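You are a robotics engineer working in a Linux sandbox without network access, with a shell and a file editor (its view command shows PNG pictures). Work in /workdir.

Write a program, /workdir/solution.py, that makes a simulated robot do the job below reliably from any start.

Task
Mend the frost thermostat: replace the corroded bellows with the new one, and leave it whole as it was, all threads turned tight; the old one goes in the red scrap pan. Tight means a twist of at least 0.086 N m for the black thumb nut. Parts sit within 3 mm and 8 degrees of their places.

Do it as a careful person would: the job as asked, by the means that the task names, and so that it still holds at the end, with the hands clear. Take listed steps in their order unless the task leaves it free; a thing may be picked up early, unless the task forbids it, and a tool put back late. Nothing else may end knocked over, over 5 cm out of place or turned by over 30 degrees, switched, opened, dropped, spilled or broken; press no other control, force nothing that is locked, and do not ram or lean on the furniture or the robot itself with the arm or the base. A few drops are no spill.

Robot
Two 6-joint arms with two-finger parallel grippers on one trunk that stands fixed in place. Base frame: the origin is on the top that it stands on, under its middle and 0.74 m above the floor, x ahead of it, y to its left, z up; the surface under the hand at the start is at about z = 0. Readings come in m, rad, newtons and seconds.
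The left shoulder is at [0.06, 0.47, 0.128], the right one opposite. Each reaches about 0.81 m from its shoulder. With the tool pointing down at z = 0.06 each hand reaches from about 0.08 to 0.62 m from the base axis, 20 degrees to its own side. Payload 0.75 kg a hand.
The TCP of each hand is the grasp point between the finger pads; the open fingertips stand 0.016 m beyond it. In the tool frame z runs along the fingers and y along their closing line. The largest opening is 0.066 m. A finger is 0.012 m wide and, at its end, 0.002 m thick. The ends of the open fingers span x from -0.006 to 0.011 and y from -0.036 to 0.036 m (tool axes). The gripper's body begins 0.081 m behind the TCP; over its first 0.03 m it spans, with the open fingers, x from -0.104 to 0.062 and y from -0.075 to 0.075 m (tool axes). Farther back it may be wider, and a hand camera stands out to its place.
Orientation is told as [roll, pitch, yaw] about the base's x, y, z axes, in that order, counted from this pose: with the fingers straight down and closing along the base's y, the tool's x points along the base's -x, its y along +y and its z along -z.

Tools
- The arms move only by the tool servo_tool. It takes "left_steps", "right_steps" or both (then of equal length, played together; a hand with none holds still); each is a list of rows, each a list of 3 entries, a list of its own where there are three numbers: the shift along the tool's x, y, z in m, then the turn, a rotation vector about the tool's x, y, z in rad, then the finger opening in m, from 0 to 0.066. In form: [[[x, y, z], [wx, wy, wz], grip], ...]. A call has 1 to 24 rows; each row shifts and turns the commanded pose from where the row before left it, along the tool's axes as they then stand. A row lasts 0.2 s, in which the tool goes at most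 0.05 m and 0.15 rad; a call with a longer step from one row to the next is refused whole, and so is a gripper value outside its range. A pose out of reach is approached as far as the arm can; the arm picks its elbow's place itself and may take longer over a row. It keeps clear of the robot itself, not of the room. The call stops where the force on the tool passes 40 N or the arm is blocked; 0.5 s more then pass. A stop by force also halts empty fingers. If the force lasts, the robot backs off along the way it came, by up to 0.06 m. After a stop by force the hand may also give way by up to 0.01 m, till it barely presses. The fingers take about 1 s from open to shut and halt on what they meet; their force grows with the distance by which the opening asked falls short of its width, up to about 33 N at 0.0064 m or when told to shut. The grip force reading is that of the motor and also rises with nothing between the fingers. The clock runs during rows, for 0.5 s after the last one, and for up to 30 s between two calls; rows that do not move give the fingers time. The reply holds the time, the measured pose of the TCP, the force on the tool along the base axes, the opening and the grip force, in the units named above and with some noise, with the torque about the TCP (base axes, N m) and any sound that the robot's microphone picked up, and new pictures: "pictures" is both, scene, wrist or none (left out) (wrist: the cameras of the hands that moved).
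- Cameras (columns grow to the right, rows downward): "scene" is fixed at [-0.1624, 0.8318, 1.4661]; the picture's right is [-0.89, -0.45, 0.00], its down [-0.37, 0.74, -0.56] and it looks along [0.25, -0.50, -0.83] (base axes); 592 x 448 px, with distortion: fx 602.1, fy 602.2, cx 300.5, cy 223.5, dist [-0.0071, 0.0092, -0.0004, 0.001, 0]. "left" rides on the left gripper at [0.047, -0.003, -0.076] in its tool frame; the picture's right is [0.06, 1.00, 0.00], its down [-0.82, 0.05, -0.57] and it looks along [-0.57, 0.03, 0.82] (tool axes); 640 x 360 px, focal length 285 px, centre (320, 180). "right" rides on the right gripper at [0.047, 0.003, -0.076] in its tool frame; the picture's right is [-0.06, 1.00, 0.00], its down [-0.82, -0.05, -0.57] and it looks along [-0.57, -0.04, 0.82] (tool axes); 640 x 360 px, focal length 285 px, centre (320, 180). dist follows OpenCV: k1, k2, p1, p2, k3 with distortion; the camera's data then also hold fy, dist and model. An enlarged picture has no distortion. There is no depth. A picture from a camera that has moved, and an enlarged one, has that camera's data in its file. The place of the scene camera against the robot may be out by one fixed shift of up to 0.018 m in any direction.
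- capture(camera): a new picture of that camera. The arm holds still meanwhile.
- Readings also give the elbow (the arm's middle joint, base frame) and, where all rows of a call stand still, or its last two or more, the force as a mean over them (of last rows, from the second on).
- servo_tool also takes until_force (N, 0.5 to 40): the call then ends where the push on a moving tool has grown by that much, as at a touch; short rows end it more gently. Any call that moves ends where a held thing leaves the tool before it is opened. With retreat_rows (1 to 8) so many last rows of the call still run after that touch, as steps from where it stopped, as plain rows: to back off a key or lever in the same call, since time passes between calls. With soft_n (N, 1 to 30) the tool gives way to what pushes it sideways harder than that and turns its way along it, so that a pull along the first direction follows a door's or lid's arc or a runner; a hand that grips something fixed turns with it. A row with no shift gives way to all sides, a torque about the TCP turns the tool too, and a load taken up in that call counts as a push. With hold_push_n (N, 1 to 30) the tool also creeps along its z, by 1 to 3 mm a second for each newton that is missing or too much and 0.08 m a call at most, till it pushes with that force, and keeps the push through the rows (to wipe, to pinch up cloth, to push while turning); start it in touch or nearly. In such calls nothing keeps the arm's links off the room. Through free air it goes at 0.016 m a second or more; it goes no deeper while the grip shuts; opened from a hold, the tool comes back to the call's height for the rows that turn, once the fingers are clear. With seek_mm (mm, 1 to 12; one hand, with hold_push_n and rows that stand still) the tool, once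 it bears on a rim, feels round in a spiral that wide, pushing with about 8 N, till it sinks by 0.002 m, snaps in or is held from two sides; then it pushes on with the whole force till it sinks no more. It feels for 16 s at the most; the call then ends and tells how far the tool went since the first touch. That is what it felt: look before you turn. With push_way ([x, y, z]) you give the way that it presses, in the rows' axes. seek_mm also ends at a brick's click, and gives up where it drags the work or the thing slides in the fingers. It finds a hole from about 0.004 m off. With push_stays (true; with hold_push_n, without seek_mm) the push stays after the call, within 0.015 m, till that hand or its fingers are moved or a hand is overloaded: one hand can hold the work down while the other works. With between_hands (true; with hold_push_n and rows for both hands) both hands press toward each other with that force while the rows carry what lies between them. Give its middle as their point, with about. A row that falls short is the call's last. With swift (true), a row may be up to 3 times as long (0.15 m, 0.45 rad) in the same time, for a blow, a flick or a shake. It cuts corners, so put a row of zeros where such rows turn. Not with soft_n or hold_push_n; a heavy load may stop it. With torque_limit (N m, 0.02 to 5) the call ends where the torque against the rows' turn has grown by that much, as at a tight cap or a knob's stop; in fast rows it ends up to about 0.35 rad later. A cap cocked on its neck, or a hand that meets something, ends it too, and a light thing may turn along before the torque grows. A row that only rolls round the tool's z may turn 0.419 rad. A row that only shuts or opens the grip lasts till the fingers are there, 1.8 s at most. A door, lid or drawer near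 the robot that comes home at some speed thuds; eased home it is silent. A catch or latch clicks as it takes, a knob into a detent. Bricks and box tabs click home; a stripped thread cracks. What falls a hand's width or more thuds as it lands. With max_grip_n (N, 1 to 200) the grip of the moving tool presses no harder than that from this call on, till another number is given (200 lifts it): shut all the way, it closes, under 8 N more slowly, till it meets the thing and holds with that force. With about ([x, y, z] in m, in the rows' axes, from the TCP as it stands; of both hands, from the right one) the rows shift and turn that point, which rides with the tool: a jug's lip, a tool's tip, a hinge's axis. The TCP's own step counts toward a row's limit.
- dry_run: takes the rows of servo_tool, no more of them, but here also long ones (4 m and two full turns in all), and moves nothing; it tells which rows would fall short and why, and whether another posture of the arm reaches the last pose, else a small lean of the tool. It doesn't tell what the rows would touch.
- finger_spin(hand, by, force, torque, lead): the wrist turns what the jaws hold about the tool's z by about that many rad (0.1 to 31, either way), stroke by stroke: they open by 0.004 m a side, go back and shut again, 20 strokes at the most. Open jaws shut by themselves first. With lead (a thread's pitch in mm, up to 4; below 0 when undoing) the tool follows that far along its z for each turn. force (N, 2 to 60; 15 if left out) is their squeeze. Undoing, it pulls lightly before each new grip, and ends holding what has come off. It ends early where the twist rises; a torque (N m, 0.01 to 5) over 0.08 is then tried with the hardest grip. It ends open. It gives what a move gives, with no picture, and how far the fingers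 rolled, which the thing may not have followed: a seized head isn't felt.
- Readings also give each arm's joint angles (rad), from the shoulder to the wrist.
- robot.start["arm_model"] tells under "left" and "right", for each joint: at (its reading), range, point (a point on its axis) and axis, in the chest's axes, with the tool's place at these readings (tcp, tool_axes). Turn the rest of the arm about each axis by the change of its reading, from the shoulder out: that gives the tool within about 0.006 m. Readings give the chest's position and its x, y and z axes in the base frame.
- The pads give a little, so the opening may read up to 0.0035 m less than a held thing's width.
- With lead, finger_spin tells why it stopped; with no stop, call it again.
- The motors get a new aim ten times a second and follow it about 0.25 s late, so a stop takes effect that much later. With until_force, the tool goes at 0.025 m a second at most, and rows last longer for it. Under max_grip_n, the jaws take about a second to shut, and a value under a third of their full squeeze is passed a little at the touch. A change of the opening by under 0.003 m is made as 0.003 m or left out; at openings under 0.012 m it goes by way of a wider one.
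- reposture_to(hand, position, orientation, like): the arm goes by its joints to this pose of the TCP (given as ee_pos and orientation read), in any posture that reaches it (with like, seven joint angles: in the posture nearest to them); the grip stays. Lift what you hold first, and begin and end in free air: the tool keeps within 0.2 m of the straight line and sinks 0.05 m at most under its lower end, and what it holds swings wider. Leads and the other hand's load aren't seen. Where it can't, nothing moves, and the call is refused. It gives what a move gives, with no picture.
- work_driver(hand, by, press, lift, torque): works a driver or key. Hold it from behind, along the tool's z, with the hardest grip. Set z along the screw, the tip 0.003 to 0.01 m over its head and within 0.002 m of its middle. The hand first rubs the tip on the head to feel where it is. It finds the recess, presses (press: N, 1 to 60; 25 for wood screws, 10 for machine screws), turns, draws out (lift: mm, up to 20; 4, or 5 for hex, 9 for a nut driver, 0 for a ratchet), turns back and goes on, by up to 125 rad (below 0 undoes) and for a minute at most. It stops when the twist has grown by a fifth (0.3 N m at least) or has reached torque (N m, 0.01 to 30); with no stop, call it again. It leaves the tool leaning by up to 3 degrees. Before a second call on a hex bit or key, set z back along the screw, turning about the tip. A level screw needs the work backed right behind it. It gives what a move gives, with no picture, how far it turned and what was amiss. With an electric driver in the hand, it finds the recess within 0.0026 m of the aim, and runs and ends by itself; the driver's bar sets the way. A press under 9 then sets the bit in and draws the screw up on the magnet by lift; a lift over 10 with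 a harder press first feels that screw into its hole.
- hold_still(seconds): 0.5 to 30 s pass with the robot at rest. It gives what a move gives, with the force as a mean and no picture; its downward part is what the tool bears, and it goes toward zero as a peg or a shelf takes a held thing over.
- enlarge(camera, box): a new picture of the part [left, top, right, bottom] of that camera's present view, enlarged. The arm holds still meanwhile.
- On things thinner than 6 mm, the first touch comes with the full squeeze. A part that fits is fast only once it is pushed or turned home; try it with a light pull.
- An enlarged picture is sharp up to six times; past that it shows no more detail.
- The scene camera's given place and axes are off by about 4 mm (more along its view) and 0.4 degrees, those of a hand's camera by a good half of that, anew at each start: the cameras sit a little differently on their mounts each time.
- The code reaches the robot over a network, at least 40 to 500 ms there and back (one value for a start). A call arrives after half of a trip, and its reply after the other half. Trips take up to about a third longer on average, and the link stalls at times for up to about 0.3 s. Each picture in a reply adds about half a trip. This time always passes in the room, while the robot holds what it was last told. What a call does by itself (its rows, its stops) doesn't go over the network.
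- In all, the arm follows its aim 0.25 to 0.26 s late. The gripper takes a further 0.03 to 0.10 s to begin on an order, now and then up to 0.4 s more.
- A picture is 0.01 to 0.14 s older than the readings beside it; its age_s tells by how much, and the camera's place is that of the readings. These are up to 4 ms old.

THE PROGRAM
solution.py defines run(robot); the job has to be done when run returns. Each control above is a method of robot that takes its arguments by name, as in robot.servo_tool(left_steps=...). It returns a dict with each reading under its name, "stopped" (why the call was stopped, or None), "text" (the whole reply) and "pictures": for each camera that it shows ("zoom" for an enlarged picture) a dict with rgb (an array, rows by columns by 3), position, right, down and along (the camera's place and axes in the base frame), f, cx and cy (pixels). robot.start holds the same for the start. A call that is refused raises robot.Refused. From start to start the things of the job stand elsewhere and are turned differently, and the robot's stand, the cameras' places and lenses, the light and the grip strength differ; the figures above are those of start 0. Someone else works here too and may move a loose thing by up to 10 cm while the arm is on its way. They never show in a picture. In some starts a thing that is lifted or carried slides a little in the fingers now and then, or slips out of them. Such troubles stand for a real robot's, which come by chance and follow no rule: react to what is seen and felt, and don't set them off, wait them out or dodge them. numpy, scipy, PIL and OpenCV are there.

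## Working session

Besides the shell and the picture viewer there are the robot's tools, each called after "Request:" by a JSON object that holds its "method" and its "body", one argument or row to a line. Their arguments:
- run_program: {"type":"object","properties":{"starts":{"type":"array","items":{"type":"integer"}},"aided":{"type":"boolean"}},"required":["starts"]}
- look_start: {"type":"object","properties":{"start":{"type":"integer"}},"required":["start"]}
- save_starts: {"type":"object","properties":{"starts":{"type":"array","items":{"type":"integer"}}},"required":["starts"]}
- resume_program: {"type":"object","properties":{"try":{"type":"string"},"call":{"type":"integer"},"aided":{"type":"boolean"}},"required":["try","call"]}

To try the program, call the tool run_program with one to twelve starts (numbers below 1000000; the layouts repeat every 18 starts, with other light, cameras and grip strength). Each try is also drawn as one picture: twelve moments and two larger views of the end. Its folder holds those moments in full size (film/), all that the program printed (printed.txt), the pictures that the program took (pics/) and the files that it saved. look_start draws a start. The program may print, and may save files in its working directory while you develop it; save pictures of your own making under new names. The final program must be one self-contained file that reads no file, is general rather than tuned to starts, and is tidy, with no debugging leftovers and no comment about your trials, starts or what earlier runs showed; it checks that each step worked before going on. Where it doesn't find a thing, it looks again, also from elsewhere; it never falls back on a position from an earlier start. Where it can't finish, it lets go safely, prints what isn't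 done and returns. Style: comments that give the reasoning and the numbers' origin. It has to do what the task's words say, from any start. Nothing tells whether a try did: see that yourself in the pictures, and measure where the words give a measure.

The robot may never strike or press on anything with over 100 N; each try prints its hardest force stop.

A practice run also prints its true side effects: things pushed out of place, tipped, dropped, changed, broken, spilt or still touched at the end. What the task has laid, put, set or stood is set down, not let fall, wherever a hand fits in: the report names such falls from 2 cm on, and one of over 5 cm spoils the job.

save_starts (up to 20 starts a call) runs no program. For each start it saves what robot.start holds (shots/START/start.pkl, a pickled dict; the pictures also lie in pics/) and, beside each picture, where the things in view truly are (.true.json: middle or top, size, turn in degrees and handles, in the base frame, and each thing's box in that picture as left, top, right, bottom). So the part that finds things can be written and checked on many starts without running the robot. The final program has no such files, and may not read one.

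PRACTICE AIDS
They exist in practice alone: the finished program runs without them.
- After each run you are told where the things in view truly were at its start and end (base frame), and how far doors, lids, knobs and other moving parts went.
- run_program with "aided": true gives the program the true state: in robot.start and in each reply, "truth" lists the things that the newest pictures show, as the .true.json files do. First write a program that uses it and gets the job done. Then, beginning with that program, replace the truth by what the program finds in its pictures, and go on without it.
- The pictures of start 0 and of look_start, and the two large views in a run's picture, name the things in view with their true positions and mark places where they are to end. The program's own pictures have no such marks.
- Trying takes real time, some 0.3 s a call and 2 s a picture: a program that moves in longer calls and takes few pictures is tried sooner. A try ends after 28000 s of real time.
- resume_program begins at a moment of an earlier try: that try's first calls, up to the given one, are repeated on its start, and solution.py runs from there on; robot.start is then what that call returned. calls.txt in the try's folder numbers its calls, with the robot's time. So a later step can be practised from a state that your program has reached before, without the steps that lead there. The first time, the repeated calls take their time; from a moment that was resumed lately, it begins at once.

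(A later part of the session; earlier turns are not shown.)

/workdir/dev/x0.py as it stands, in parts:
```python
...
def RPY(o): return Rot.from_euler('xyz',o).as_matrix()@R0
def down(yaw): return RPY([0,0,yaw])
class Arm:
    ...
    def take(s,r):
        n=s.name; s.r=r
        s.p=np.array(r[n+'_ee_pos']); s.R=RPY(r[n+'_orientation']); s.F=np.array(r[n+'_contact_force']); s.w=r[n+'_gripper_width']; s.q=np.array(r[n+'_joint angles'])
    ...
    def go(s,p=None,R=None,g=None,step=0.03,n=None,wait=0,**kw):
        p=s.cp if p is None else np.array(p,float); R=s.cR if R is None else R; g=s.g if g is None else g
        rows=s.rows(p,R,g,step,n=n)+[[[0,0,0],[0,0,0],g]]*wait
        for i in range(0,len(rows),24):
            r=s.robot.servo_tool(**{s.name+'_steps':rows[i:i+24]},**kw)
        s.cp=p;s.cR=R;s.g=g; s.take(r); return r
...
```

View /tmp/m0.png

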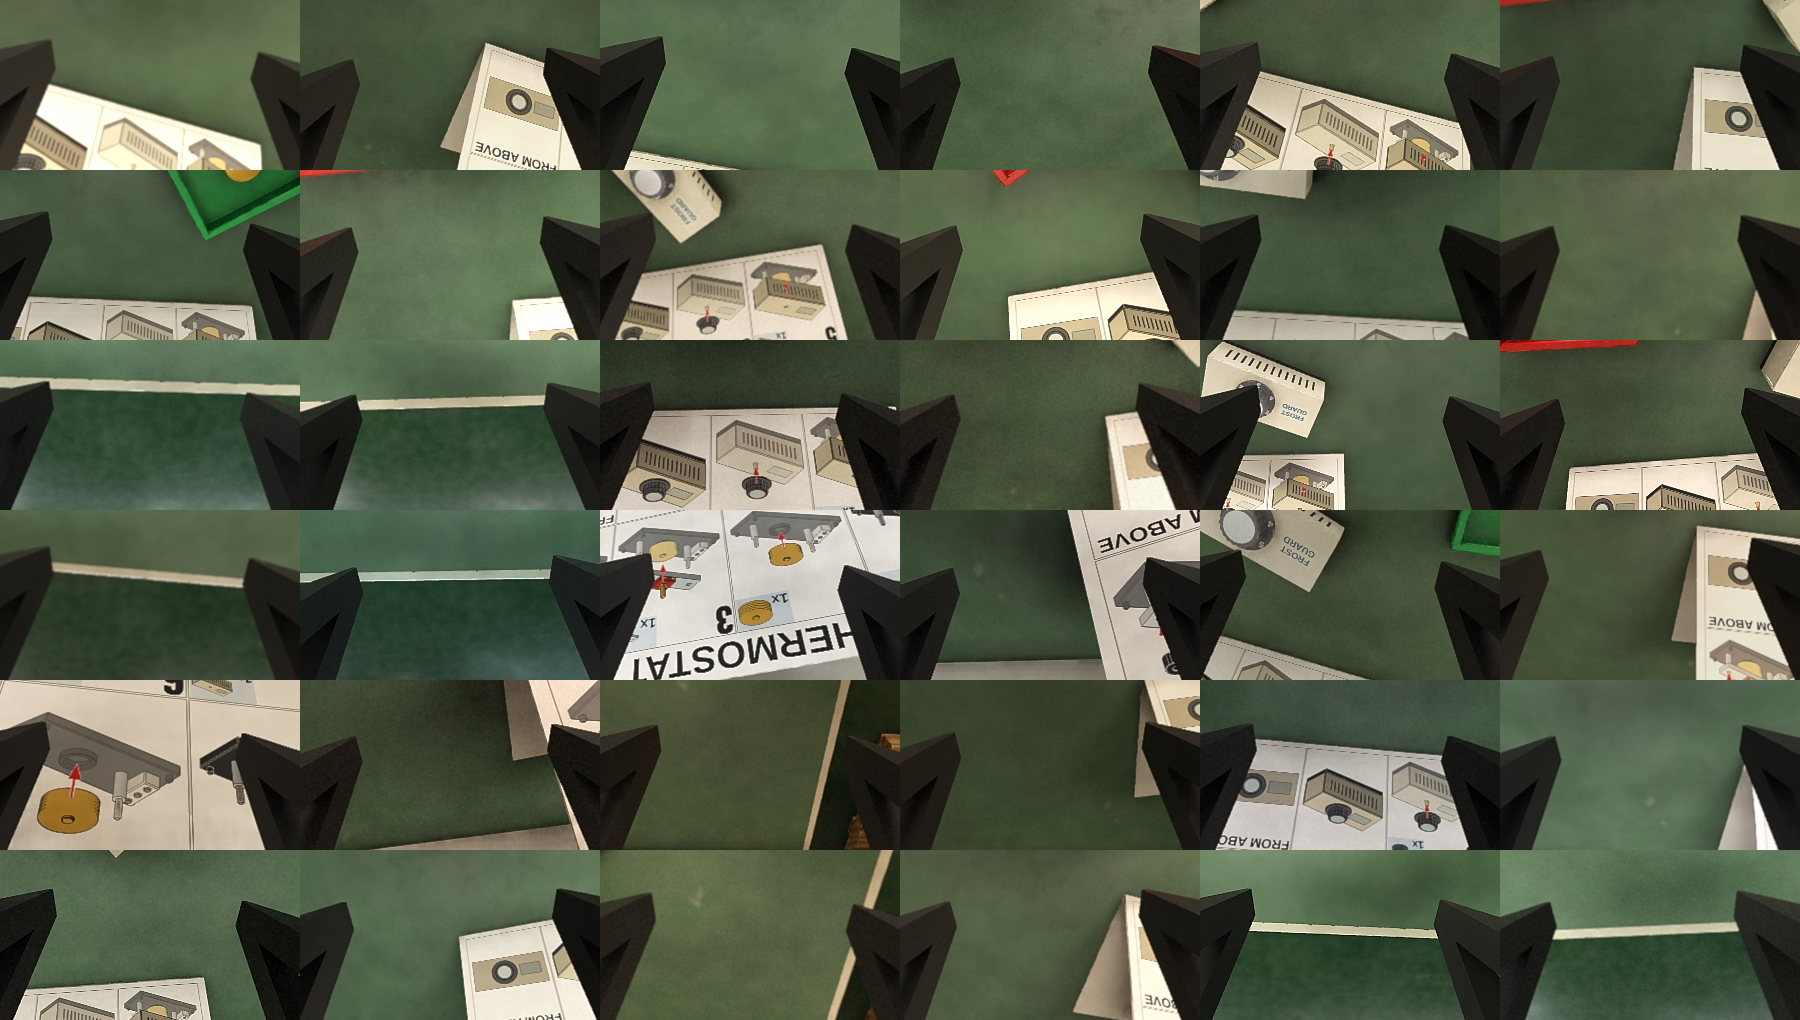

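```bash
mkdir -p /workdir/src; cd /workdir; cat > dev/v0.py <<'E'
import numpy as np, cv2
from scipy.spatial.transform import Rotation as Rot
MM=0.001
def pose(R=None,p=(0,0,0)):
    T=np.eye(4)
    if R is not None: T[:3,:3]=R
    T[:3,3]=p; return T
def inv(T): return pose(T[:3,:3].T,-T[:3,:3].T@T[:3,3])
def rot(v): return Rot.from_rotvec(v).as_matrix()
def rotvec(R): return Rot.from_matrix(R).as_rotvec()
def flat(x,y,yaw,z=0): return pose(rot([0,0,yaw]),(x,y,z))
def apply(T,P): return np.asarray(P)@T[:3,:3].T+T[:3,3]
COL=dict(table=(80,105,70),cream=(225,210,180),black=(35,33,32),grey=(85,80,80),silver=(190,185,180),steel=(150,150,145),white=(220,215,200),red=(190,35,25),brass=(200,155,60),finger=(35,32,28),rust=(110,100,60),hole=(25,25,25),green=(25,140,45))
MATS=list(COL)
LOGC=np.log(np.array([COL[m] for m in MATS])+20.)
def box(mat,x0,x1,y0,y1,z0,z1): return ('box',MATS.index(mat),np.array([x0,y0,z0])*MM,np.array([x1,y1,z1])*MM)
def cyl(mat,x,y,r,z0,z1): return ('cyl',MATS.index(mat),np.array([x-r,y-r,z0])*MM,np.array([x+r,y+r,z1])*MM)
def cast(solids,o,d):
    """depth along rays d from o; face id (solid*4+face); material"""
    best=np.full(len(d),np.inf); face=np.full(len(d),-1); mat=np.zeros(len(d),int)
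    d=np.where(np.abs(d)<1e-9,1e-9,d)
    for k,(kind,m,lo,hi) in enumerate(solids):
        a=(lo-o)/d; b=(hi-o)/d; near=np.minimum(a,b); far=np.maximum(a,b)
        if kind=='cyl':
            c=o[:2]-(lo[:2]+hi[:2])/2; r=(hi[0]-lo[0])/2
            A=d[:,0]**2+d[:,1]**2; B=d[:,:2]@c; disc=B*B-A*(c@c-r*r); s=np.sqrt(np.maximum(disc,0))
            near[:,0]=near[:,1]=(-B-s)/A; far[:,0]=far[:,1]=np.where(disc>0,(-B+s)/A,-np.inf)
        t=near.max(1); hit=(t<far.min(1))&(t>0)&(t<best)
        best[hit]=t[hit]; face[hit]=4*k+near[hit].argmax(1); mat[hit]=m
    return best,face,mat
def outline(solids,eye,step):
    P=[];D=[];I=[]
    def line(a,b,k):
        n=max(1,int(np.linalg.norm(b-a)/step)); t=(np.arange(n)+.5)/n
        P.append(a+t[:,None]*(b-a)); D.append(np.tile((b-a)/np.linalg.norm(b-a),(n,1))); I.append(np.full(n,k))
    for k,(kind,m,lo,hi) in enumerate(solids):
        if kind=='box':
            for ax in range(3):
                u,v=(ax+1)%3,(ax+2)%3
                for a in (lo,hi):
                    for b in (lo,hi):
                        p=lo.copy();p[u]=a[u];p[v]=b[v];q=p.copy();q[ax]=hi[ax];line(p,q,k)
        else:
            c=(lo[:2]+hi[:2])/2;r=(hi[0]-lo[0])/2;n=max(8,int(2*np.pi*r/step));a=np.arange(n)*2*np.pi/n
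            for z in ((lo[2],hi[2]) if hi[2]-lo[2]>0.3*MM else (hi[2],)):
                P.append(np.c_[c[0]+r*np.cos(a),c[1]+r*np.sin(a),np.full(n,z)]);D.append(np.c_[-np.sin(a),np.cos(a),np.zeros(n)]);I.append(np.full(n,k))
            e=eye[:2]-c;L=np.linalg.norm(e)
            if L>r and hi[2]-lo[2]>step:
                for s in (-1,1):
                    a=np.arctan2(e[1],e[0])+s*np.arccos(r/L);p=c+r*np.array([np.cos(a),np.sin(a)])
                    line(np.r_[p,lo[2]],np.r_[p,hi[2]],k)
    return np.vstack(P),np.vstack(D),np.concatenate(I)
class View:
    def __init__(s,pic):
        s.rgb=pic['rgb'];s.f=pic['f'];s.c=np.array([pic['cx'],pic['cy']])-OFF
        s.T=pose(np.c_[pic['right'],pic['down'],pic['along']],pic['position']); s.T[:3,:3]=Rot.from_matrix(s.T[:3,:3]).as_matrix()
        s.log=cv2.GaussianBlur(np.log(s.rgb.astype(np.float32)+20),(0,0),0.7)
        s.h,s.w=s.rgb.shape[:2]; s.mask=np.zeros((s.h,s.w),np.uint8)
    def px(s,P): return P[...,:2]/P[...,2:]*s.f+s.c
    def rays(s,uv): return np.c_[(uv-s.c)/s.f,np.ones(len(uv))]
    def at(s,uv):
        uv=uv.astype(np.float32); return cv2.remap(s.log,uv[...,0],uv[...,1],cv2.INTER_LINEAR,borderMode=cv2.BORDER_REPLICATE)
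OFF=0.5
def edges(v,solids,T,others=(),px=4):
    """T: part in camera"""
    Ti=inv(T);eye=Ti[:3,3]
    mid=np.mean([(s[2]+s[3])/2 for s in solids],0)
    P,D,I=outline(solids,eye,px*np.linalg.norm(eye-mid)/v.f)
    Pc=apply(T,P);uv=v.px(Pc);t=v.px(apply(T,P+1e-4*D))-uv;ln=np.linalg.norm(t,axis=1);t/=ln[:,None]+1e-12;n=np.c_[-t[:,1],t[:,0]]
    ok=(Pc[:,2]>0.02)&(uv[:,0]>3)&(uv[:,0]<v.w-4)&(uv[:,1]>3)&(uv[:,1]<v.h-4)&(ln>0.3e-4*v.f/Pc[:,2])
    ok[ok]=v.mask[uv[ok,1].astype(int),uv[ok,0].astype(int)]==0
    P,Pc,uv,n,I=P[ok],Pc[ok],uv[ok],n[ok],I[ok]
    N=len(P)
    r=v.rays(np.vstack([uv-.1*n,uv+.1*n,uv-2*n,uv+2*n]))
    d,f,m=cast(solids,eye,r@T[:3,:3])
    own=f.copy()
    for k,(sol,To) in enumerate(others):
        d2,f2,m2=cast(sol,inv(To)[:3,3],r@To[:3,:3]);h=d2<d;d[h]=d2[h];f[h]=1000*(k+1)+f2[h];m[h]=m2[h]
    d,f,m=d.reshape(4,N),f.reshape(4,N),m.reshape(4,N)
    ok=(np.minimum(d[0],d[1])>Pc[:,2]-0.8*MM)&(f[0]!=f[1])&((f[0]//4==I)|(f[1]//4==I))&(m[0]==m[2])&(m[1]==m[3])
    diff=LOGC[m[1]]-LOGC[m[0]]
    return P[ok],uv[ok],n[ok],diff[ok],I[ok]
def profile(v,uv,n,diff,R):
    s=np.arange(-R-1,R+1.01,0.5);t=np.c_[n[:,1],-n[:,0]]
    p=sum(v.at(uv[:,None]+n[:,None]*s[None,:,None]+k*t[:,None]) for k in (-1.2,0,1.2))/3
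    g=p[:,4:]-p[:,:-4];L=np.linalg.norm(diff,axis=1)
    sc=np.where((L>0.4)[:,None],np.einsum('nsc,nc->ns',g,diff/(L[:,None]+1e-9)),0.5*np.linalg.norm(g,axis=2))
    return s[2:-2],np.maximum(sc,0)
def fit(v,solids,T,sig_t,sig_r,others=(),ranges=(12,6,3,2),pivot=None,info=None):
    T0=T.copy();T=T.copy()
    pivot=np.mean([(s[2]+s[3])/2 for s in solids],0) if pivot is None else np.array(pivot)
    W0=np.diag(1/np.r_[np.ones(3)*sig_t,np.ones(3)*sig_r]**2)
    for R in ranges:
        P,uv,n,diff,I=edges(v,solids,T,others)
        s,sc=profile(v,uv,n,diff,R)
        peak=np.zeros_like(sc,bool);peak[:,1:-1]=(sc[:,1:-1]>=sc[:,:-2])&(sc[:,1:-1]>sc[:,2:])
        sub=np.zeros_like(sc);den=sc[:,:-2]-2*sc[:,1:-1]+sc[:,2:]
        sub[:,1:-1]=np.clip(0.25*(sc[:,:-2]-sc[:,2:])/np.minimum(den,-1e-9),-.25,.25)
        pos=s+sub;q=np.where(peak,sc**2/(sc**2+0.15**2),0)*np.sqrt(np.minimum(sc,1))
        for it in range(6):
            sg=max(0.6,R*0.6*0.75**it)
            Pc=apply(T,P);cur=np.einsum('ni,ni->n',v.px(Pc)-uv,n)
            e=pos-cur[:,None];lk=q*np.exp(-e*e/(2*sg*sg));k=lk.argmax(1);ar=np.arange(len(P))
            r=e[ar,k];w=lk[ar,k]/(lk[ar,k]+0.1)
            a=np.c_[n,-np.einsum('ni,ni->n',n,Pc[:,:2])/Pc[:,2]]*(v.f/Pc[:,2])[:,None]@T[:3,:3]
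            J=np.c_[a,np.cross(P-pivot,a)]
            w2=w/(sg*2.)**2
            x0=np.r_[T[:3,:3].T@(apply(T0,pivot)-apply(T,pivot)),rotvec(T[:3,:3].T@T0[:3,:3])]
            H=J.T@(J*w2[:,None])+W0
            dx=np.linalg.solve(H,J.T@(w2*r)+W0@x0);Rd=rot(dx[3:])
            T=T@pose(Rd,dx[:3]+pivot-Rd@pivot)
    if info is not None: info.update(P=P,uv=uv,n=n,r=r,w=w,H=H,I=I,found=uv+n*pos[ar,k][:,None],diff=diff)
    return T,w.mean()
def draw(v,solids,T,info=None,others=(),sc=2,crop=None):
    im=cv2.resize(v.rgb,None,fx=sc,fy=sc,interpolation=cv2.INTER_CUBIC)
    P,uv,n,diff,I=edges(v,solids,T,others,px=3)
    for p in uv: cv2.circle(im,tuple(np.round(((p+.5)*sc-.5)*16).astype(int)),12,(255,0,255),-1,cv2.LINE_AA,4)
    if crop: im=im[crop[1]*sc:crop[3]*sc,crop[0]*sc:crop[2]*sc]
    return im
class Kin:
    def __init__(s,m):
        k=[0,1,3,4,5,6];s.at=np.array(m['at'])[k];s.pt=np.array(m['point'])[k]+[0,0,0.128];s.ax=np.array(m['axis'])[k];s.ax/=np.linalg.norm(s.ax,axis=1)[:,None]
        s.range=np.array(m['range'])[k];s.T0=pose(Rot.from_matrix(np.array(m['tool_axes']).T).as_matrix(),np.array(m['tcp'])+[0,0,0.128])
    def fk(s,q):
        T=np.eye(4);ax=[];pt=[]
        for a,p,d in zip(s.ax,s.pt,q-s.at):
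            ax.append(T[:3,:3]@a);pt.append(apply(T,p));R=rot(a*d);T=T@pose(R,p-R@p)
        T=T@s.T0;ax=np.array(ax)
        return T,np.c_[np.cross(ax,T[:3,3]-np.array(pt)),ax].T
    def ik(s,T,q):
        q=q.copy()
        for i in range(30):
            F,J=s.fk(q);e=np.r_[T[:3,3]-F[:3,3],rotvec(T[:3,:3]@F[:3,:3].T)]
            if np.abs(e).max()<1e-6:break
            d=np.linalg.solve(J.T@J+1e-7*np.eye(6),J.T@e);q+=d*min(1,0.3/np.abs(d).max())
        return q
E
cat > dev/t1.py <<'E'
import sys;sys.path.insert(0,'/workdir/dev')
from x0 import *
from v0 import *
np.set_printoptions(precision=2,suppress=True,linewidth=200)
L=pickle.load(open('runs/004_start16/log.pkl','rb'))
st=pickle.load(open('shots/16/start.pkl','rb'));K=Kin(st['arm_model']['right'])
M=[box('cream',-62,62,-28,28,10,57),box('black',-62,62,-28,28,0,10),cyl('grey',8,0,22,58,60.5),cyl('grey',8,0,16,60.5,76.5),cyl('silver',8,0,11.5,76.5,76.7)]
TP=flat(0.289,-0.1,np.radians(-85))
ims=[]
for tag,r in L[:6]:
    v=View(r['pictures']['right']);v.mask=cv2.dilate((cv2.GaussianBlur(v.rgb,(0,0),1).max(2)<55).astype(np.uint8),np.ones((7,7)));v.mask[:105]=0
    T0=inv(v.T)@TP;info={}
    T,q=fit(v,M,T0,0.02,0.1,ranges=(25,20,12,6,3,2),info=info)
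    H=pose(RPY(r['right_orientation']),r['right_ee_pos']);Ht=TP@inv(T)@inv(v.T)@H
    qq=np.array(r['right_joint angles'])[[0,1,3,4,5,6]]
    qr=K.ik(H,qq);qt=K.ik(Ht,qq)
    print(tag,round(q,2),'dp',(Ht-H)[:3,3]*1000,'dr',np.degrees(rotvec(Ht[:3,:3]@H[:3,:3].T)),'dq',np.degrees(qt-qr),'fk',np.degrees(qr-qq),'sd',np.sqrt(np.diag(np.linalg.inv(info['H'])))*[1000,1000,1000,57,57,57])
    ims.append(draw(v,M,T,crop=(170,0,490,210)))
cv2.imwrite('/tmp/m0.png',np.vstack([np.hstack(ims[:3]),np.hstack(ims[3:])])[...,::-1])
E
python3 dev/t1.py
```

```text
a 0.72 dp [-2.12 -8.01  1.54] dr [ 1.57  4.35 -0.82] dq [-2.42 -0.88  1.08  4.5   0.91 -2.08] fk [ 0.05 -0.07  0.02 -0.03 -0.13  0.11] sd [0.24 0.11 0.53 0.47 0.35 0.18]
b 0.67 dp [-2.54 -6.42  3.42] dr [ 2.02  4.14 -0.62] dq [-2.28 -1.06  1.    4.7   0.69 -2.78] fk [ 0.02  0.04  0.07  0.02 -0.04  0.04] sd [0.15 0.08 0.3  0.35 0.24 0.13]
c 0.62 dp [-2.44 -4.86  1.63] dr [ 1.53  3.37 -0.32] dq [-1.76 -0.74  0.85  3.76  0.46 -2.45] fk [ 0.01 -0.03  0.03  0.05 -0.01 -0.03] sd [0.07 0.06 0.18 0.2  0.2  0.08]
d 0.65 dp [-3.45 -4.81 -0.7 ] dr [ 1.86  3.42 -0.23] dq [-1.72 -0.95  1.63  3.83 -0.36 -2.07] fk [ 0.03  0.   -0.12  0.01  0.04 -0.09] sd [0.09 0.1  0.27 0.35 0.28 0.13]
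e 0.67 dp [-1.12 -6.48  1.05] dr [1.46 3.31 0.19] dq [-1.98 -0.81  1.06  3.68  0.37 -3.1 ] fk [ 0.08 -0.01  0.11  0.03 -0.02 -0.  ] sd [0.15 0.07 0.29 0.36 0.26 0.14]
f 0.6 dp [-1.54 -6.12  1.14] dr [ 1.24  2.96 -0.56] dq [-1.72 -0.82  1.04  3.26  0.35 -2.  ] fk [ 0.09  0.    0.03 -0.01 -0.02  0.01] sd [0.16 0.09 0.31 0.38 0.27 0.17]
```

View /tmp/m0.png

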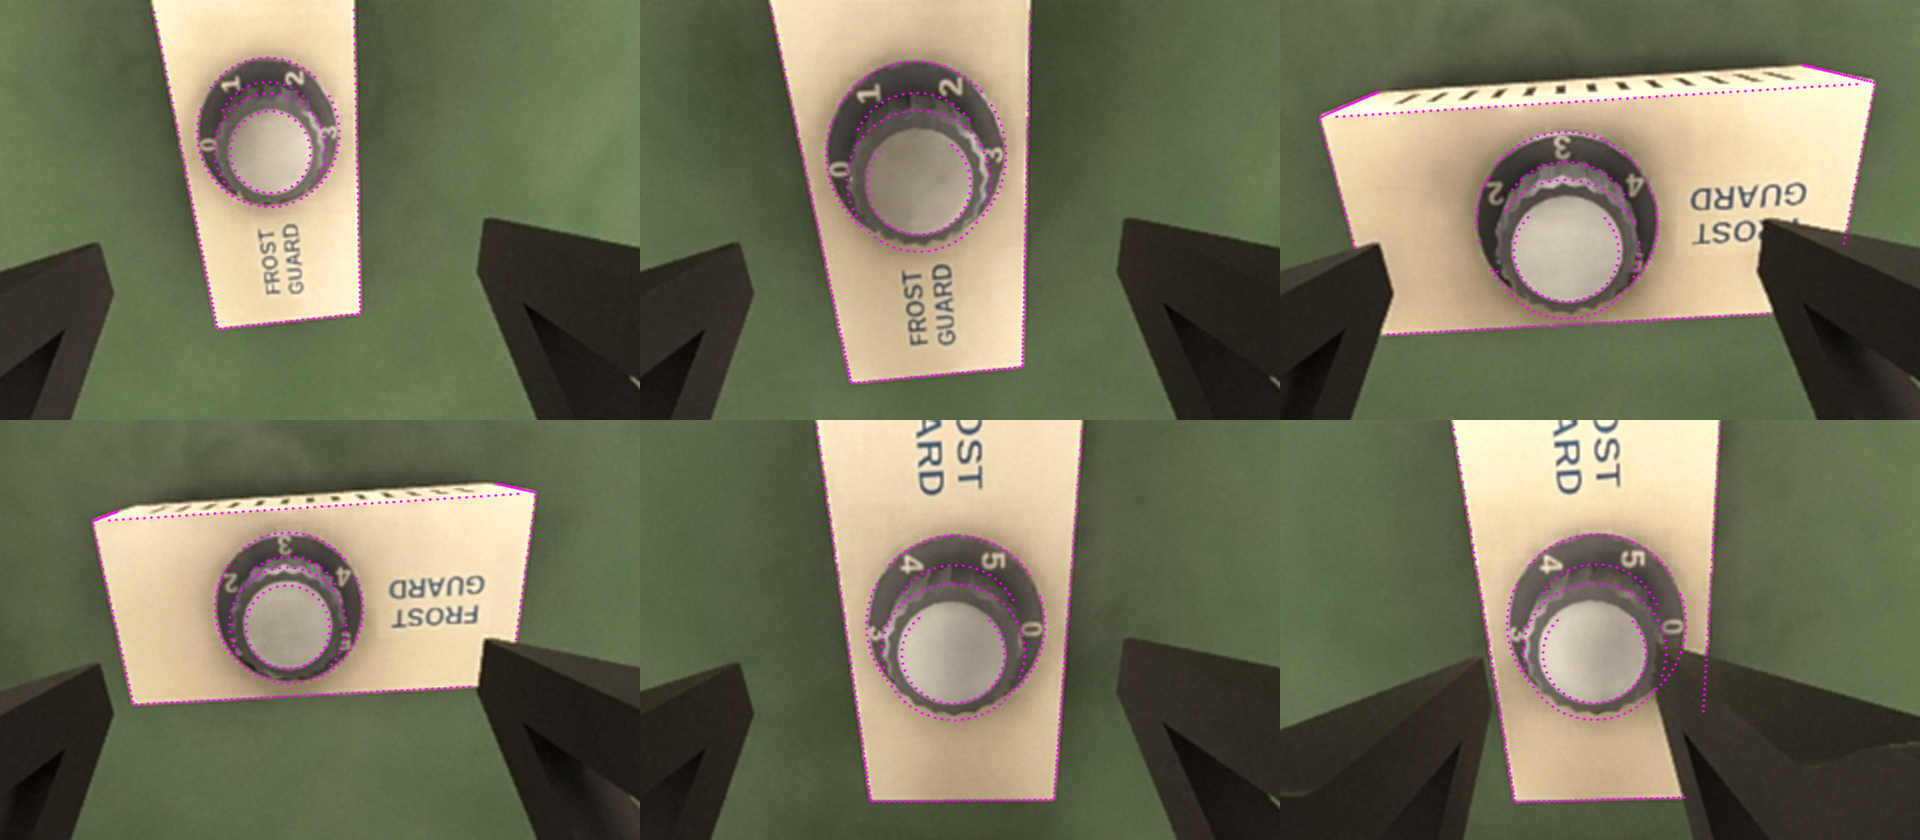

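```bash
cd /workdir; cat > dev/e2.py <<'E'
def run(robot):
    out=[]
    arms=[Arm(robot,'left'),Arm(robot,'right')]
    Ks=[Kin(robot.start['arm_model'][a.name]) for a in arms]
    k=[0,1,3,4,5,6]
    for a,y in zip(arms,(0.12,-0.12)):
        a.go([0.27,y,0.2],down(0))
    q0=[K.ik(pose(a.cR,a.cp),a.q[k]) for a,K in zip(arms,Ks)]
    seq=list(np.arange(0,3,.25))+list(np.arange(3,-3,-.25))+list(np.arange(-3,2,.25))+[2]*4+[-2,-2,-2,2,2,2,0,0,0,1,0,-1,0,0.5,0,-0.5,0,0,0]
    for i,d in enumerate(seq):
        rows={};qc=[]
        for a,K,q in zip(arms,Ks,q0):
            c=q+np.radians(d)*np.array([1,1,1,1,1,1]);T=K.fk(c)[0];qc.append(c)
            rows[a.name+'_steps']=a.rows(T[:3,3],T[:3,:3],0.066,n=2);a.cp=T[:3,3];a.cR=T[:3,:3]
        r=robot.servo_tool(**rows)
        for a in arms:a.take(r)
        out.append((r['t'],d,qc,[a.q[k] for a in arms],[K.ik(pose(a.R,a.p),a.q[k]) for a,K in zip(arms,Ks)]))
    pickle.dump(out,open('hys.pkl','wb'))
E
cat dev/x0.py dev/v0.py dev/e2.py > solution.py; python3 -c "import matplotlib; print(matplotlib.__version__)"
```

```text
Traceback (most recent call last):
  File "<string>", line 1, in <module>
    import matplotlib; print(matplotlib.__version__)
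    ^^^^^^^^^^^^^^^^^
ModuleNotFoundError: No module named 'matplotlib'
```

Request:
{"method": "run_program", "body": {
  "starts": [16,13]
}}

```text
start 16: the program ran to its end; ended at 92 s after 81 calls; force stops 0; side effects: none; picture: runs/005_start16/film.png
truly, at the start (base frame, m): thermostat wall plate middle [0.289, -0.1, 0.025], turned -85.0 degrees; new bellows middle [0.422, 0.217, 0.015], turned -54.0 degrees; vented cover middle [0.289, -0.1, 0.034], turned -85.0 degrees; temperature knob middle [0.289, -0.108, 0.067], turned -85.0 degrees; red scrap pan top [0.29, -0.32, 0.004], turned -90.0 degrees; scrap pan middle [0.29, -0.32, 0.015], turned -90.0 degrees; spares tray middle [0.422, 0.217, 0.012], turned -54.0 degrees; leaflet middle [0.589, -0.123, 0.133], turned -109.0 degrees
truly, at the end (base frame, m): thermostat wall plate middle [0.289, -0.1, 0.025], turned -85.0 degrees; new bellows middle [0.422, 0.217, 0.015], turned -54.0 degrees; vented cover middle [0.289, -0.1, 0.034], turned -85.0 degrees; temperature knob middle [0.289, -0.108, 0.067], turned -85.0 degrees; red scrap pan top [0.29, -0.32, 0.004], turned -90.0 degrees; spares tray middle [0.422, 0.217, 0.012], turned -54.0 degrees; scrap pan middle [0.29, -0.32, 0.015], turned -90.0 degrees; leaflet middle [0.589, -0.123, 0.133], turned -109.0 degrees

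start 13: the program ran to its end; ended at 92 s after 81 calls; force stops 0; side effects: none; picture: runs/005_start13/film.png
truly, at the start (base frame, m): thermostat wall plate middle [0.26, -0.099, 0.025], turned -76.0 degrees; new bellows middle [0.159, 0.18, 0.015], turned -76.0 degrees; vented cover middle [0.26, -0.099, 0.034], turned -76.0 degrees; temperature knob middle [0.262, -0.107, 0.067], turned -76.0 degrees; red scrap pan top [0.24, -0.32, 0.004], turned -90.0 degrees; scrap pan middle [0.24, -0.32, 0.015], turned -90.0 degrees; leaflet middle [0.477, -0.041, 0.133], turned -85.0 degrees
truly, at the end (base frame, m): thermostat wall plate middle [0.26, -0.099, 0.025], turned -76.0 degrees; new bellows middle [0.159, 0.18, 0.015], turned -76.0 degrees; vented cover middle [0.26, -0.099, 0.034], turned -76.0 degrees; temperature knob middle [0.262, -0.107, 0.067], turned -76.0 degrees; red scrap pan top [0.24, -0.32, 0.004], turned -90.0 degrees; spares tray middle [0.159, 0.18, 0.012], turned -76.0 degrees; leaflet middle [0.477, -0.041, 0.133], turned -85.0 degrees; scrap pan middle [0.24, -0.32, 0.015], turned -90.0 degrees
```

```bash
cd /workdir; cat > dev/plot.py <<'E'
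import numpy as np,cv2
def plot(series,w=440,h=260,title='',pts=True):
    im=np.full((h,w,3),255,np.uint8)
    X=np.concatenate([np.asarray(s[0],float) for s in series]);Y=np.concatenate([np.asarray(s[1],float) for s in series])
    x0,x1,y0,y1=X.min(),X.max()+1e-9,min(Y.min(),0),max(Y.max(),0)+1e-9
    f=lambda x,y:(int(40+(x-x0)/(x1-x0)*(w-50)),int(h-20-(y-y0)/(y1-y0)*(h-40)))
    cv2.line(im,f(x0,0),f(x1,0),(200,200,200))
    cols=[(255,0,0),(0,140,0),(0,0,255),(200,0,200),(0,160,200),(0,0,0)]
    for k,(x,y) in enumerate(series):
        p=[f(a,b) for a,b in zip(x,y)]
        for a,b in zip(p,p[1:]):cv2.line(im,a,b,cols[k%6],1,cv2.LINE_AA)
        if pts:
            for a in p:cv2.circle(im,a,2,cols[k%6],-1)
    for t,p in((f'{y1:.2f}',(0,22)),(f'{y0:.2f}',(0,h-20)),(f'{x0:.1f}',(35,h-5)),(f'{x1:.1f}',(w-40,h-5)),(title,(150,12))):cv2.putText(im,t,p,0,0.4,(0,0,0))
    return im
E
python3 -c "
import sys;sys.path.insert(0,'dev')
from plot import *
import pickle
rows=[]
D=[pickle.load(open(f'runs/005_start{s}/hys.pkl','rb')) for s in (16,13)]
ims=[]
for j in range(6):
    S=[]
    for o in D:
        for a in (0,1):
            S.append((range(len(o)),[np.degrees(e[2][a][j]-e[4][a][j]) for e in o]))
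    ims.append(plot(S,w=800,h=300,title=f'joint {j} cmd-q deg'))
cv2.imwrite('/tmp/m0.png',np.vstack([np.hstack(ims[i:i+2]) for i in (0,2,4)]))
"
```

```text
(no output)
```

View /tmp/m0.png

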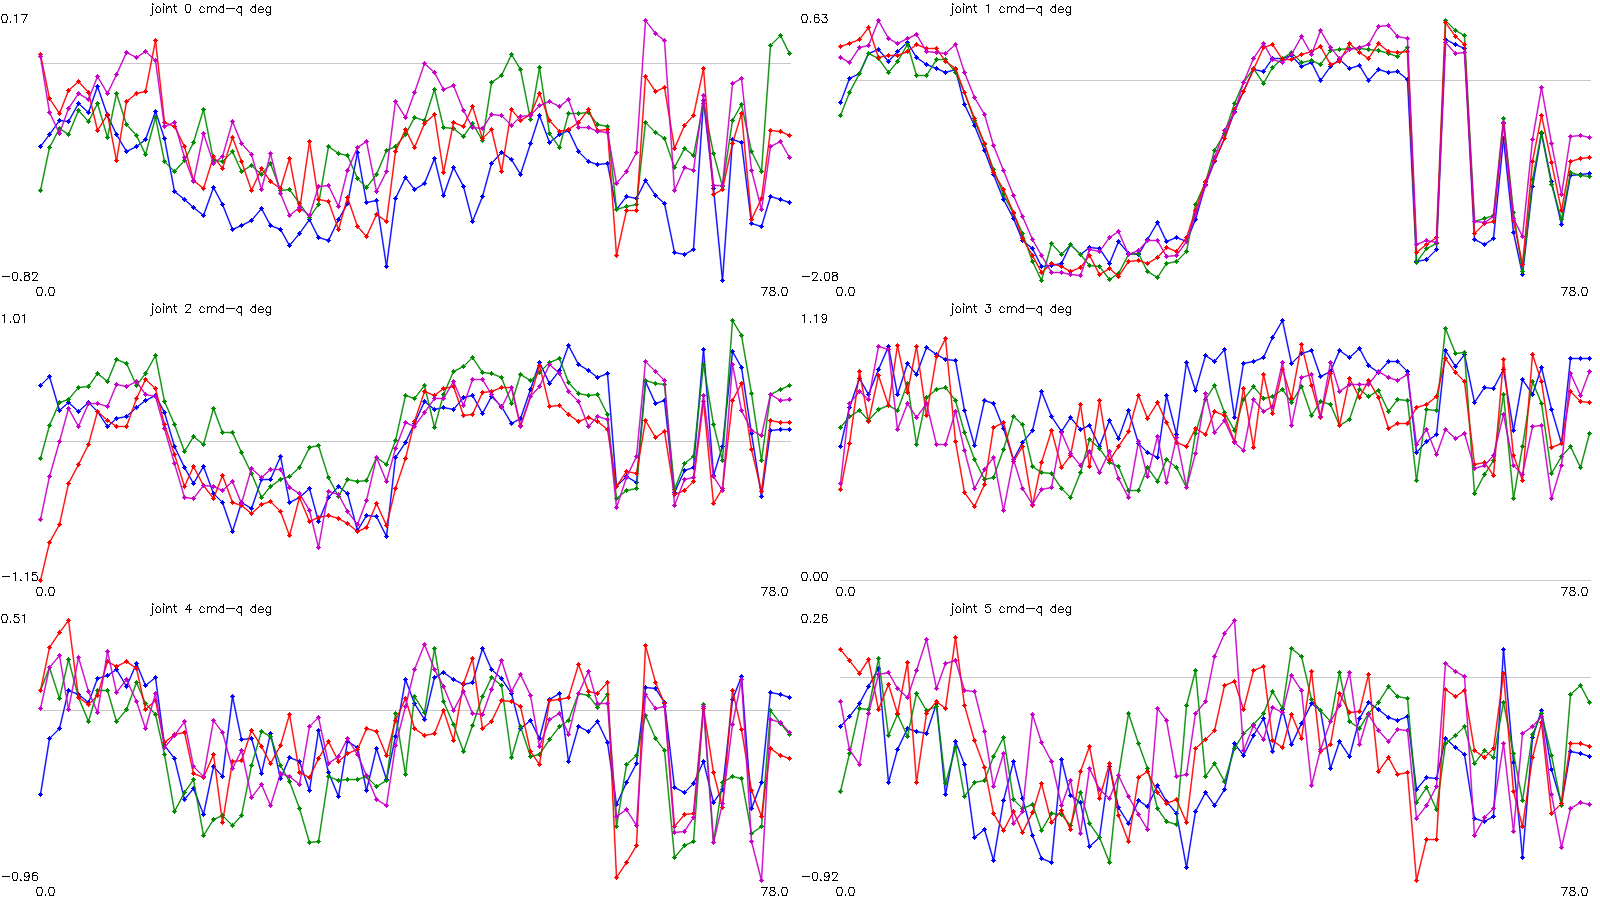

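```bash
cd /workdir; cat > dev/e3.py <<'E'
def run(robot):
    out=[]
    a=Arm(robot,'right');K=Kin(robot.start['arm_model']['right'])
    k=[0,1,3,4,5,6]
    a.go([0.27,-0.12,0.2],down(0))
    q0=K.ik(pose(a.cR,a.cp),a.q[k])
    seq=[(1,2),(2,2)]+[(2+0.001*i,1) for i in range(1,21)]+[(2.02+0.03*i,1) for i in range(1,31)]+[(2.92+0.1*i,1) for i in range(1,21)]+[(4.92+0.1*i,6) for i in range(1,21)]+[(6.92+1*i,8) for i in range(1,15)]
    for d,n in seq:
        c=q0+np.radians(d)*np.array([1,.5,1,1,1,1]);T=K.fk(c)[0]
        r=a.go(T[:3,3],T[:3,:3],n=n)
        out.append((r['t'],d,c,a.q[k],K.ik(pose(a.R,a.p),a.q[k]),a.p-a.cp))
    pickle.dump(out,open('hys.pkl','wb'))
E
cat dev/x0.py dev/v0.py dev/e3.py > solution.py
```

```text
(no output)
```

Request:
{"method": "run_program", "body": {
  "starts": [16],
  "aided": true
}}

```text
start 16: the program ran to its end; ended at 136 s after 107 calls; force stops 0; side effects: none; picture: runs/006_start16/film.png
truly, at the start (base frame, m): thermostat wall plate middle [0.289, -0.1, 0.025], turned -85.0 degrees; new bellows middle [0.422, 0.217, 0.015], turned -54.0 degrees; vented cover middle [0.289, -0.1, 0.034], turned -85.0 degrees; temperature knob middle [0.289, -0.108, 0.067], turned -85.0 degrees; red scrap pan top [0.29, -0.32, 0.004], turned -90.0 degrees; scrap pan middle [0.29, -0.32, 0.015], turned -90.0 degrees; spares tray middle [0.422, 0.217, 0.012], turned -54.0 degrees; leaflet middle [0.589, -0.123, 0.133], turned -109.0 degrees
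truly, at the end (base frame, m): new bellows middle [0.422, 0.217, 0.015], turned -54.0 degrees; vented cover middle [0.289, -0.1, 0.034], turned -85.0 degrees; red scrap pan top [0.29, -0.32, 0.004], turned -90.0 degrees; scrap pan middle [0.29, -0.32, 0.015], turned -90.0 degrees; spares tray middle [0.422, 0.217, 0.012], turned -54.0 degrees
```

```bash
cd /workdir; python3 -c "
import sys;sys.path.insert(0,'dev')
from plot import *
import pickle
o=pickle.load(open(f'runs/006_start16/hys.pkl','rb'))
ims=[]
for j in range(6):
    ims.append(plot([(range(len(o)),[np.degrees(e[2][j]-e[4][j]) for e in o])],w=700,h=220,title=f'joint {j} cmd-q deg'))
ims.append(plot([(range(len(o)),[1000*e[5][j] for e in o]) for j in range(3)],w=700,h=220,title=f'err mm'))
ims.append(plot([(range(len(o)),[e[1] for e in o])],w=700,h=220,title=f'd'))
cv2.imwrite('/tmp/m0.png',np.vstack([np.hstack(ims[i:i+2]) for i in (0,2,4,6)]))
"
```

```text
(no output)
```

View /tmp/m0.png

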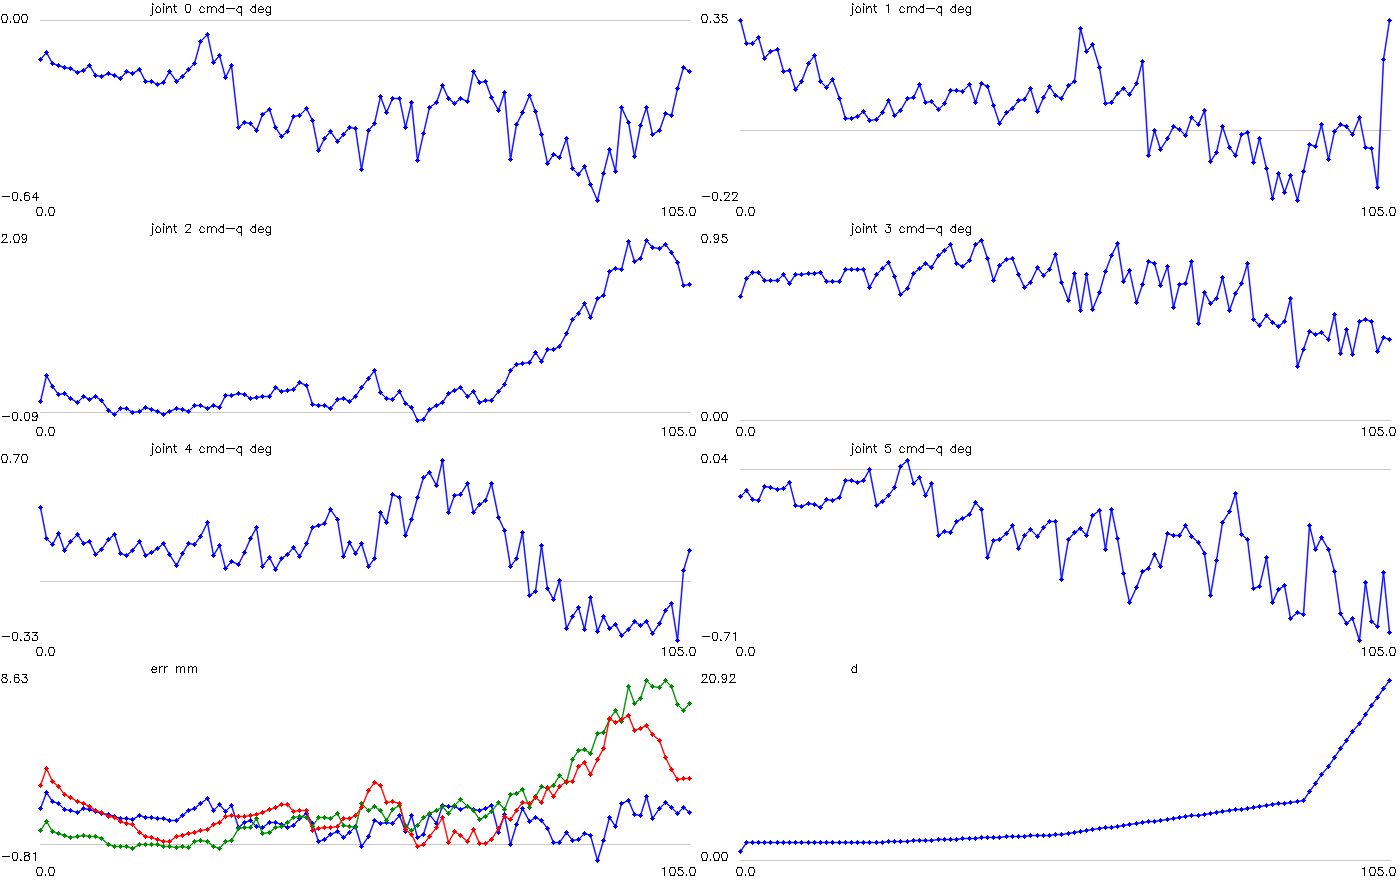

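```bash
cd /workdir
cat > dev/x1.py <<'E'
import pickle
R0=np.diag([-1.,1,-1])
np.set_printoptions(precision=2,suppress=True,linewidth=200)
def RPY(o): return Rot.from_euler('xyz',o).as_matrix()@R0
def down(yaw): return RPY([0,0,yaw])
BAND=np.radians([.12,1.05,.42,.18,.22,.2]);BIAS=np.radians([0,-1.0,.3,0,.2,0])
KK=[0,1,3,4,5,6]
def nominal_cam(name):
    s=1 if name=='left' else -1
    R=rot([0,0,-s*0.06])@np.c_[[0,1,0],[-np.cos(np.radians(35)),0,-np.sin(np.radians(35))],[-np.sin(np.radians(35)),0,np.cos(np.radians(35))]]
    return pose(R,(0.047,-s*0.003,-0.076))
LOG=[]
def keep(tag,r,**kw):
    LOG.append((tag,r,kw)); pickle.dump(LOG,open('log.pkl','wb'))
def truth(r): return {t['name']:t for t in r['truth']}
class Arm:
    def __init__(s,robot,name,model=None):
        s.robot=robot;s.name=name;s.K=Kin(model or robot.start['arm_model'][name]);s.slack=np.zeros(6);s.delta=np.zeros(6);s.g=0.066;s.cam=nominal_cam(name);s.take(robot.start)
    def take(s,r):
        n=s.name;s.r=r
        s.read=pose(RPY(r[n+'_orientation']),r[n+'_ee_pos']);s.q=s.K.ik(s.read,np.array(r[n+'_joint angles'])[KK]);s.w=r[n+'_gripper_width'];s.F=np.array(r[n+'_contact_force'])
    @property
    def T(s): return s.K.fk(s.q+s.delta)[0]
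    def step(s,T,g=None,speed=0.03,wait=0,gain=0.9,**kw):
        g=s.g if g is None else g;s.g=g
        q0=s.q.copy();qt=s.K.ik(T,q0+s.delta)-s.delta;e=qt-q0
        want=np.where(np.abs(e)>np.radians(.03),np.sign(e),s.slack)
        qc=q0+BIAS+s.slack*BAND;q1=qc+gain*(want-s.slack)*BAND;q2=q1+e
        A,B,C=(s.K.fk(q)[0] for q in (qc,q1,q2))
        rows=[]
        for a,b in ((A,B),(B,C)):
            dr=rotvec(a[:3,:3].T@b[:3,:3]);d=b[:3,3]-a[:3,3];n=max(1,int(np.ceil(max(np.linalg.norm(d)/speed,np.linalg.norm(dr)/0.14))))
            for i in range(n): rows.append([((a[:3,:3]@rot(dr*i/n)).T@d/n).tolist(),(dr/n).tolist(),g])
        rows+=[[[0,0,0],[0,0,0],g]]*wait
        for i in range(0,len(rows),24):
            r=s.robot.servo_tool(**{s.name+'_steps':rows[i:i+24]},**kw)
            if r['stopped']:break
        s.take(r);s.slack=np.clip(s.slack+((q2-qc)-(s.q-q0))/BAND,-1,1)
        return r
    def grip(s,g,wait=2,**kw):
        s.g=g;r=s.robot.servo_tool(**{s.name+'_steps':[[[0,0,0],[0,0,0],g]]*(1+wait)},**kw);s.take(r);return r
    def err(s,T):
        H=s.T;return np.r_[(H[:3,3]-T[:3,3])*1000,np.degrees(rotvec(H[:3,:3]@T[:3,:3].T))]
    def go(s,T,tol=0.5,n=6,tag='',**kw):
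        es=[]
        for i in range(n):
            r=s.step(T,**kw);e=s.err(T);es.append(round(np.linalg.norm(e[:3]),1))
            if np.linalg.norm(e[:2])<tol and abs(e[2])<2*tol:break
        print(tag,s.name,'go',es,e,'F',s.F,'w',s.w,r['stopped']);return r
    def look(s,M,TP,tag,sig=(0.02,0.1),ranges=(25,20,12,6,3,2)):
        r=s.robot.capture(camera=s.name);keep(tag,r,q=s.q,delta=s.delta.copy(),TP=TP,w=s.w,name=s.name)
        v=View(r['pictures'][s.name]);v.mask=fmask(v,s)
        T,q=fit(v,M,inv(s.T@s.cam)@TP,*sig,ranges=ranges)
        s.delta=s.K.ik(TP@inv(T)@inv(s.cam),s.q+s.delta)-s.q
        print(tag,'look',round(q,2),np.degrees(s.delta));cv2.imwrite(f'v_{len(LOG):02d}_{tag}.png',draw(v,M,T)[...,::-1])
    def snap(s,tag,zoom=None):
        r=s.robot.capture(camera=s.name) if zoom is None else s.robot.enlarge(camera=s.name,box=zoom)
        keep(tag,r,q=s.q,delta=s.delta.copy(),w=s.w,name=s.name,T=s.T)
        p=r['pictures'][s.name if zoom is None else 'zoom'];cv2.imwrite(f'v_{len(LOG):02d}_{tag}.png',p['rgb'][...,::-1]);return r
def fmask(v,a):
    m=np.zeros((v.h,v.w),np.uint8)
    for sg in (-1,1):
        P=np.array([[x,sg*(a.w/2+y),z] for x,y,z in [(7,-1,17),(-7,-1,17),(7,4,17),(-7,4,17),(15,-1,-40),(-15,-1,-40),(17,30,-40),(-15,30,-40)]],float)
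        P[:,0]*=MM;P[:,2]*=MM;P[:,1]=sg*(a.w/2+np.array([-1,-1,4,4,-1,-1,30,30])*MM)
        uv=v.px(apply(inv(a.cam),P));cv2.fillConvexPoly(m,cv2.convexHull(uv.astype(np.int32)),1)
    return cv2.dilate(m,np.ones((5,5)))
COVER=[box('cream',-62,62,-28,28,10,57),box('black',-62,62,-28,28,0,10)]
KNOB=[cyl('grey',8,0,22,58,60.5),cyl('grey',8,0,16,60.5,76.5),cyl('silver',8,0,12,76.5,76.7)]
def at(TP,x,y,z,yaw): return TP@pose(down(np.radians(yaw)),np.array([x,y,z])*MM)
def save(*arms): pickle.dump({a.name:(a.slack,a.delta,a.g) for a in arms},open('state.pkl','wb'))
def load(path,*arms):
    d=pickle.load(open('/workdir/runs/'+path+'/state.pkl','rb'))
    for a in arms: a.slack,a.delta,a.g=d[a.name]
def tp(r,name='thermostat wall plate'):
    t=truth(r)[name];return flat(*t['centre'][:2],np.radians(t['yaw']))
def tell(r): print([(t['name'],t.get('centre'),t.get('size'),t.get('yaw'),t.get('tilt'),t.get('foot_top_z')) for t in r['truth'] if t['name'] not in ('leaflet','scrap pan','red scrap pan','spares tray')])
E
cat > dev/e4.py <<'E'
def run(robot):
    TP=tp(robot.start)
    a=Arm(robot,'right');b=Arm(robot,'left')
    a.go(at(TP,8,0,130,90),tol=2);a.look(COVER+KNOB,TP,'a')
    a.go(at(TP,8,0,110,90),tol=1);a.look(COVER+KNOB,TP,'b',ranges=(8,4,2))
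    a.go(at(TP,8,0,90,90),tol=.3,speed=.01);a.look(COVER+KNOB,TP,'c',ranges=(8,4,2))
    a.go(at(TP,8,0,80,90),tol=.3,speed=.005);a.look(COVER+KNOB,TP,'d',ranges=(8,4,2))
    r=a.grip(0,wait=4);print(a.w,r['right_grip_force']);a.look(COVER+KNOB,TP,'e',ranges=(8,4,2))
    for z in (83,86,90,100,110):
        r=a.step(at(TP,8,0,z,90),speed=.003);print(z,a.err(at(TP,8,0,z,90)),a.F,a.w,r['stopped'],[l for l in r['text'].split('\n') if 'sound' in l]);tell(a.snap('up'))
    save(a,b)
E
cat dev/v0.py dev/x1.py dev/e4.py > solution.py
```

```text
(no output)
```

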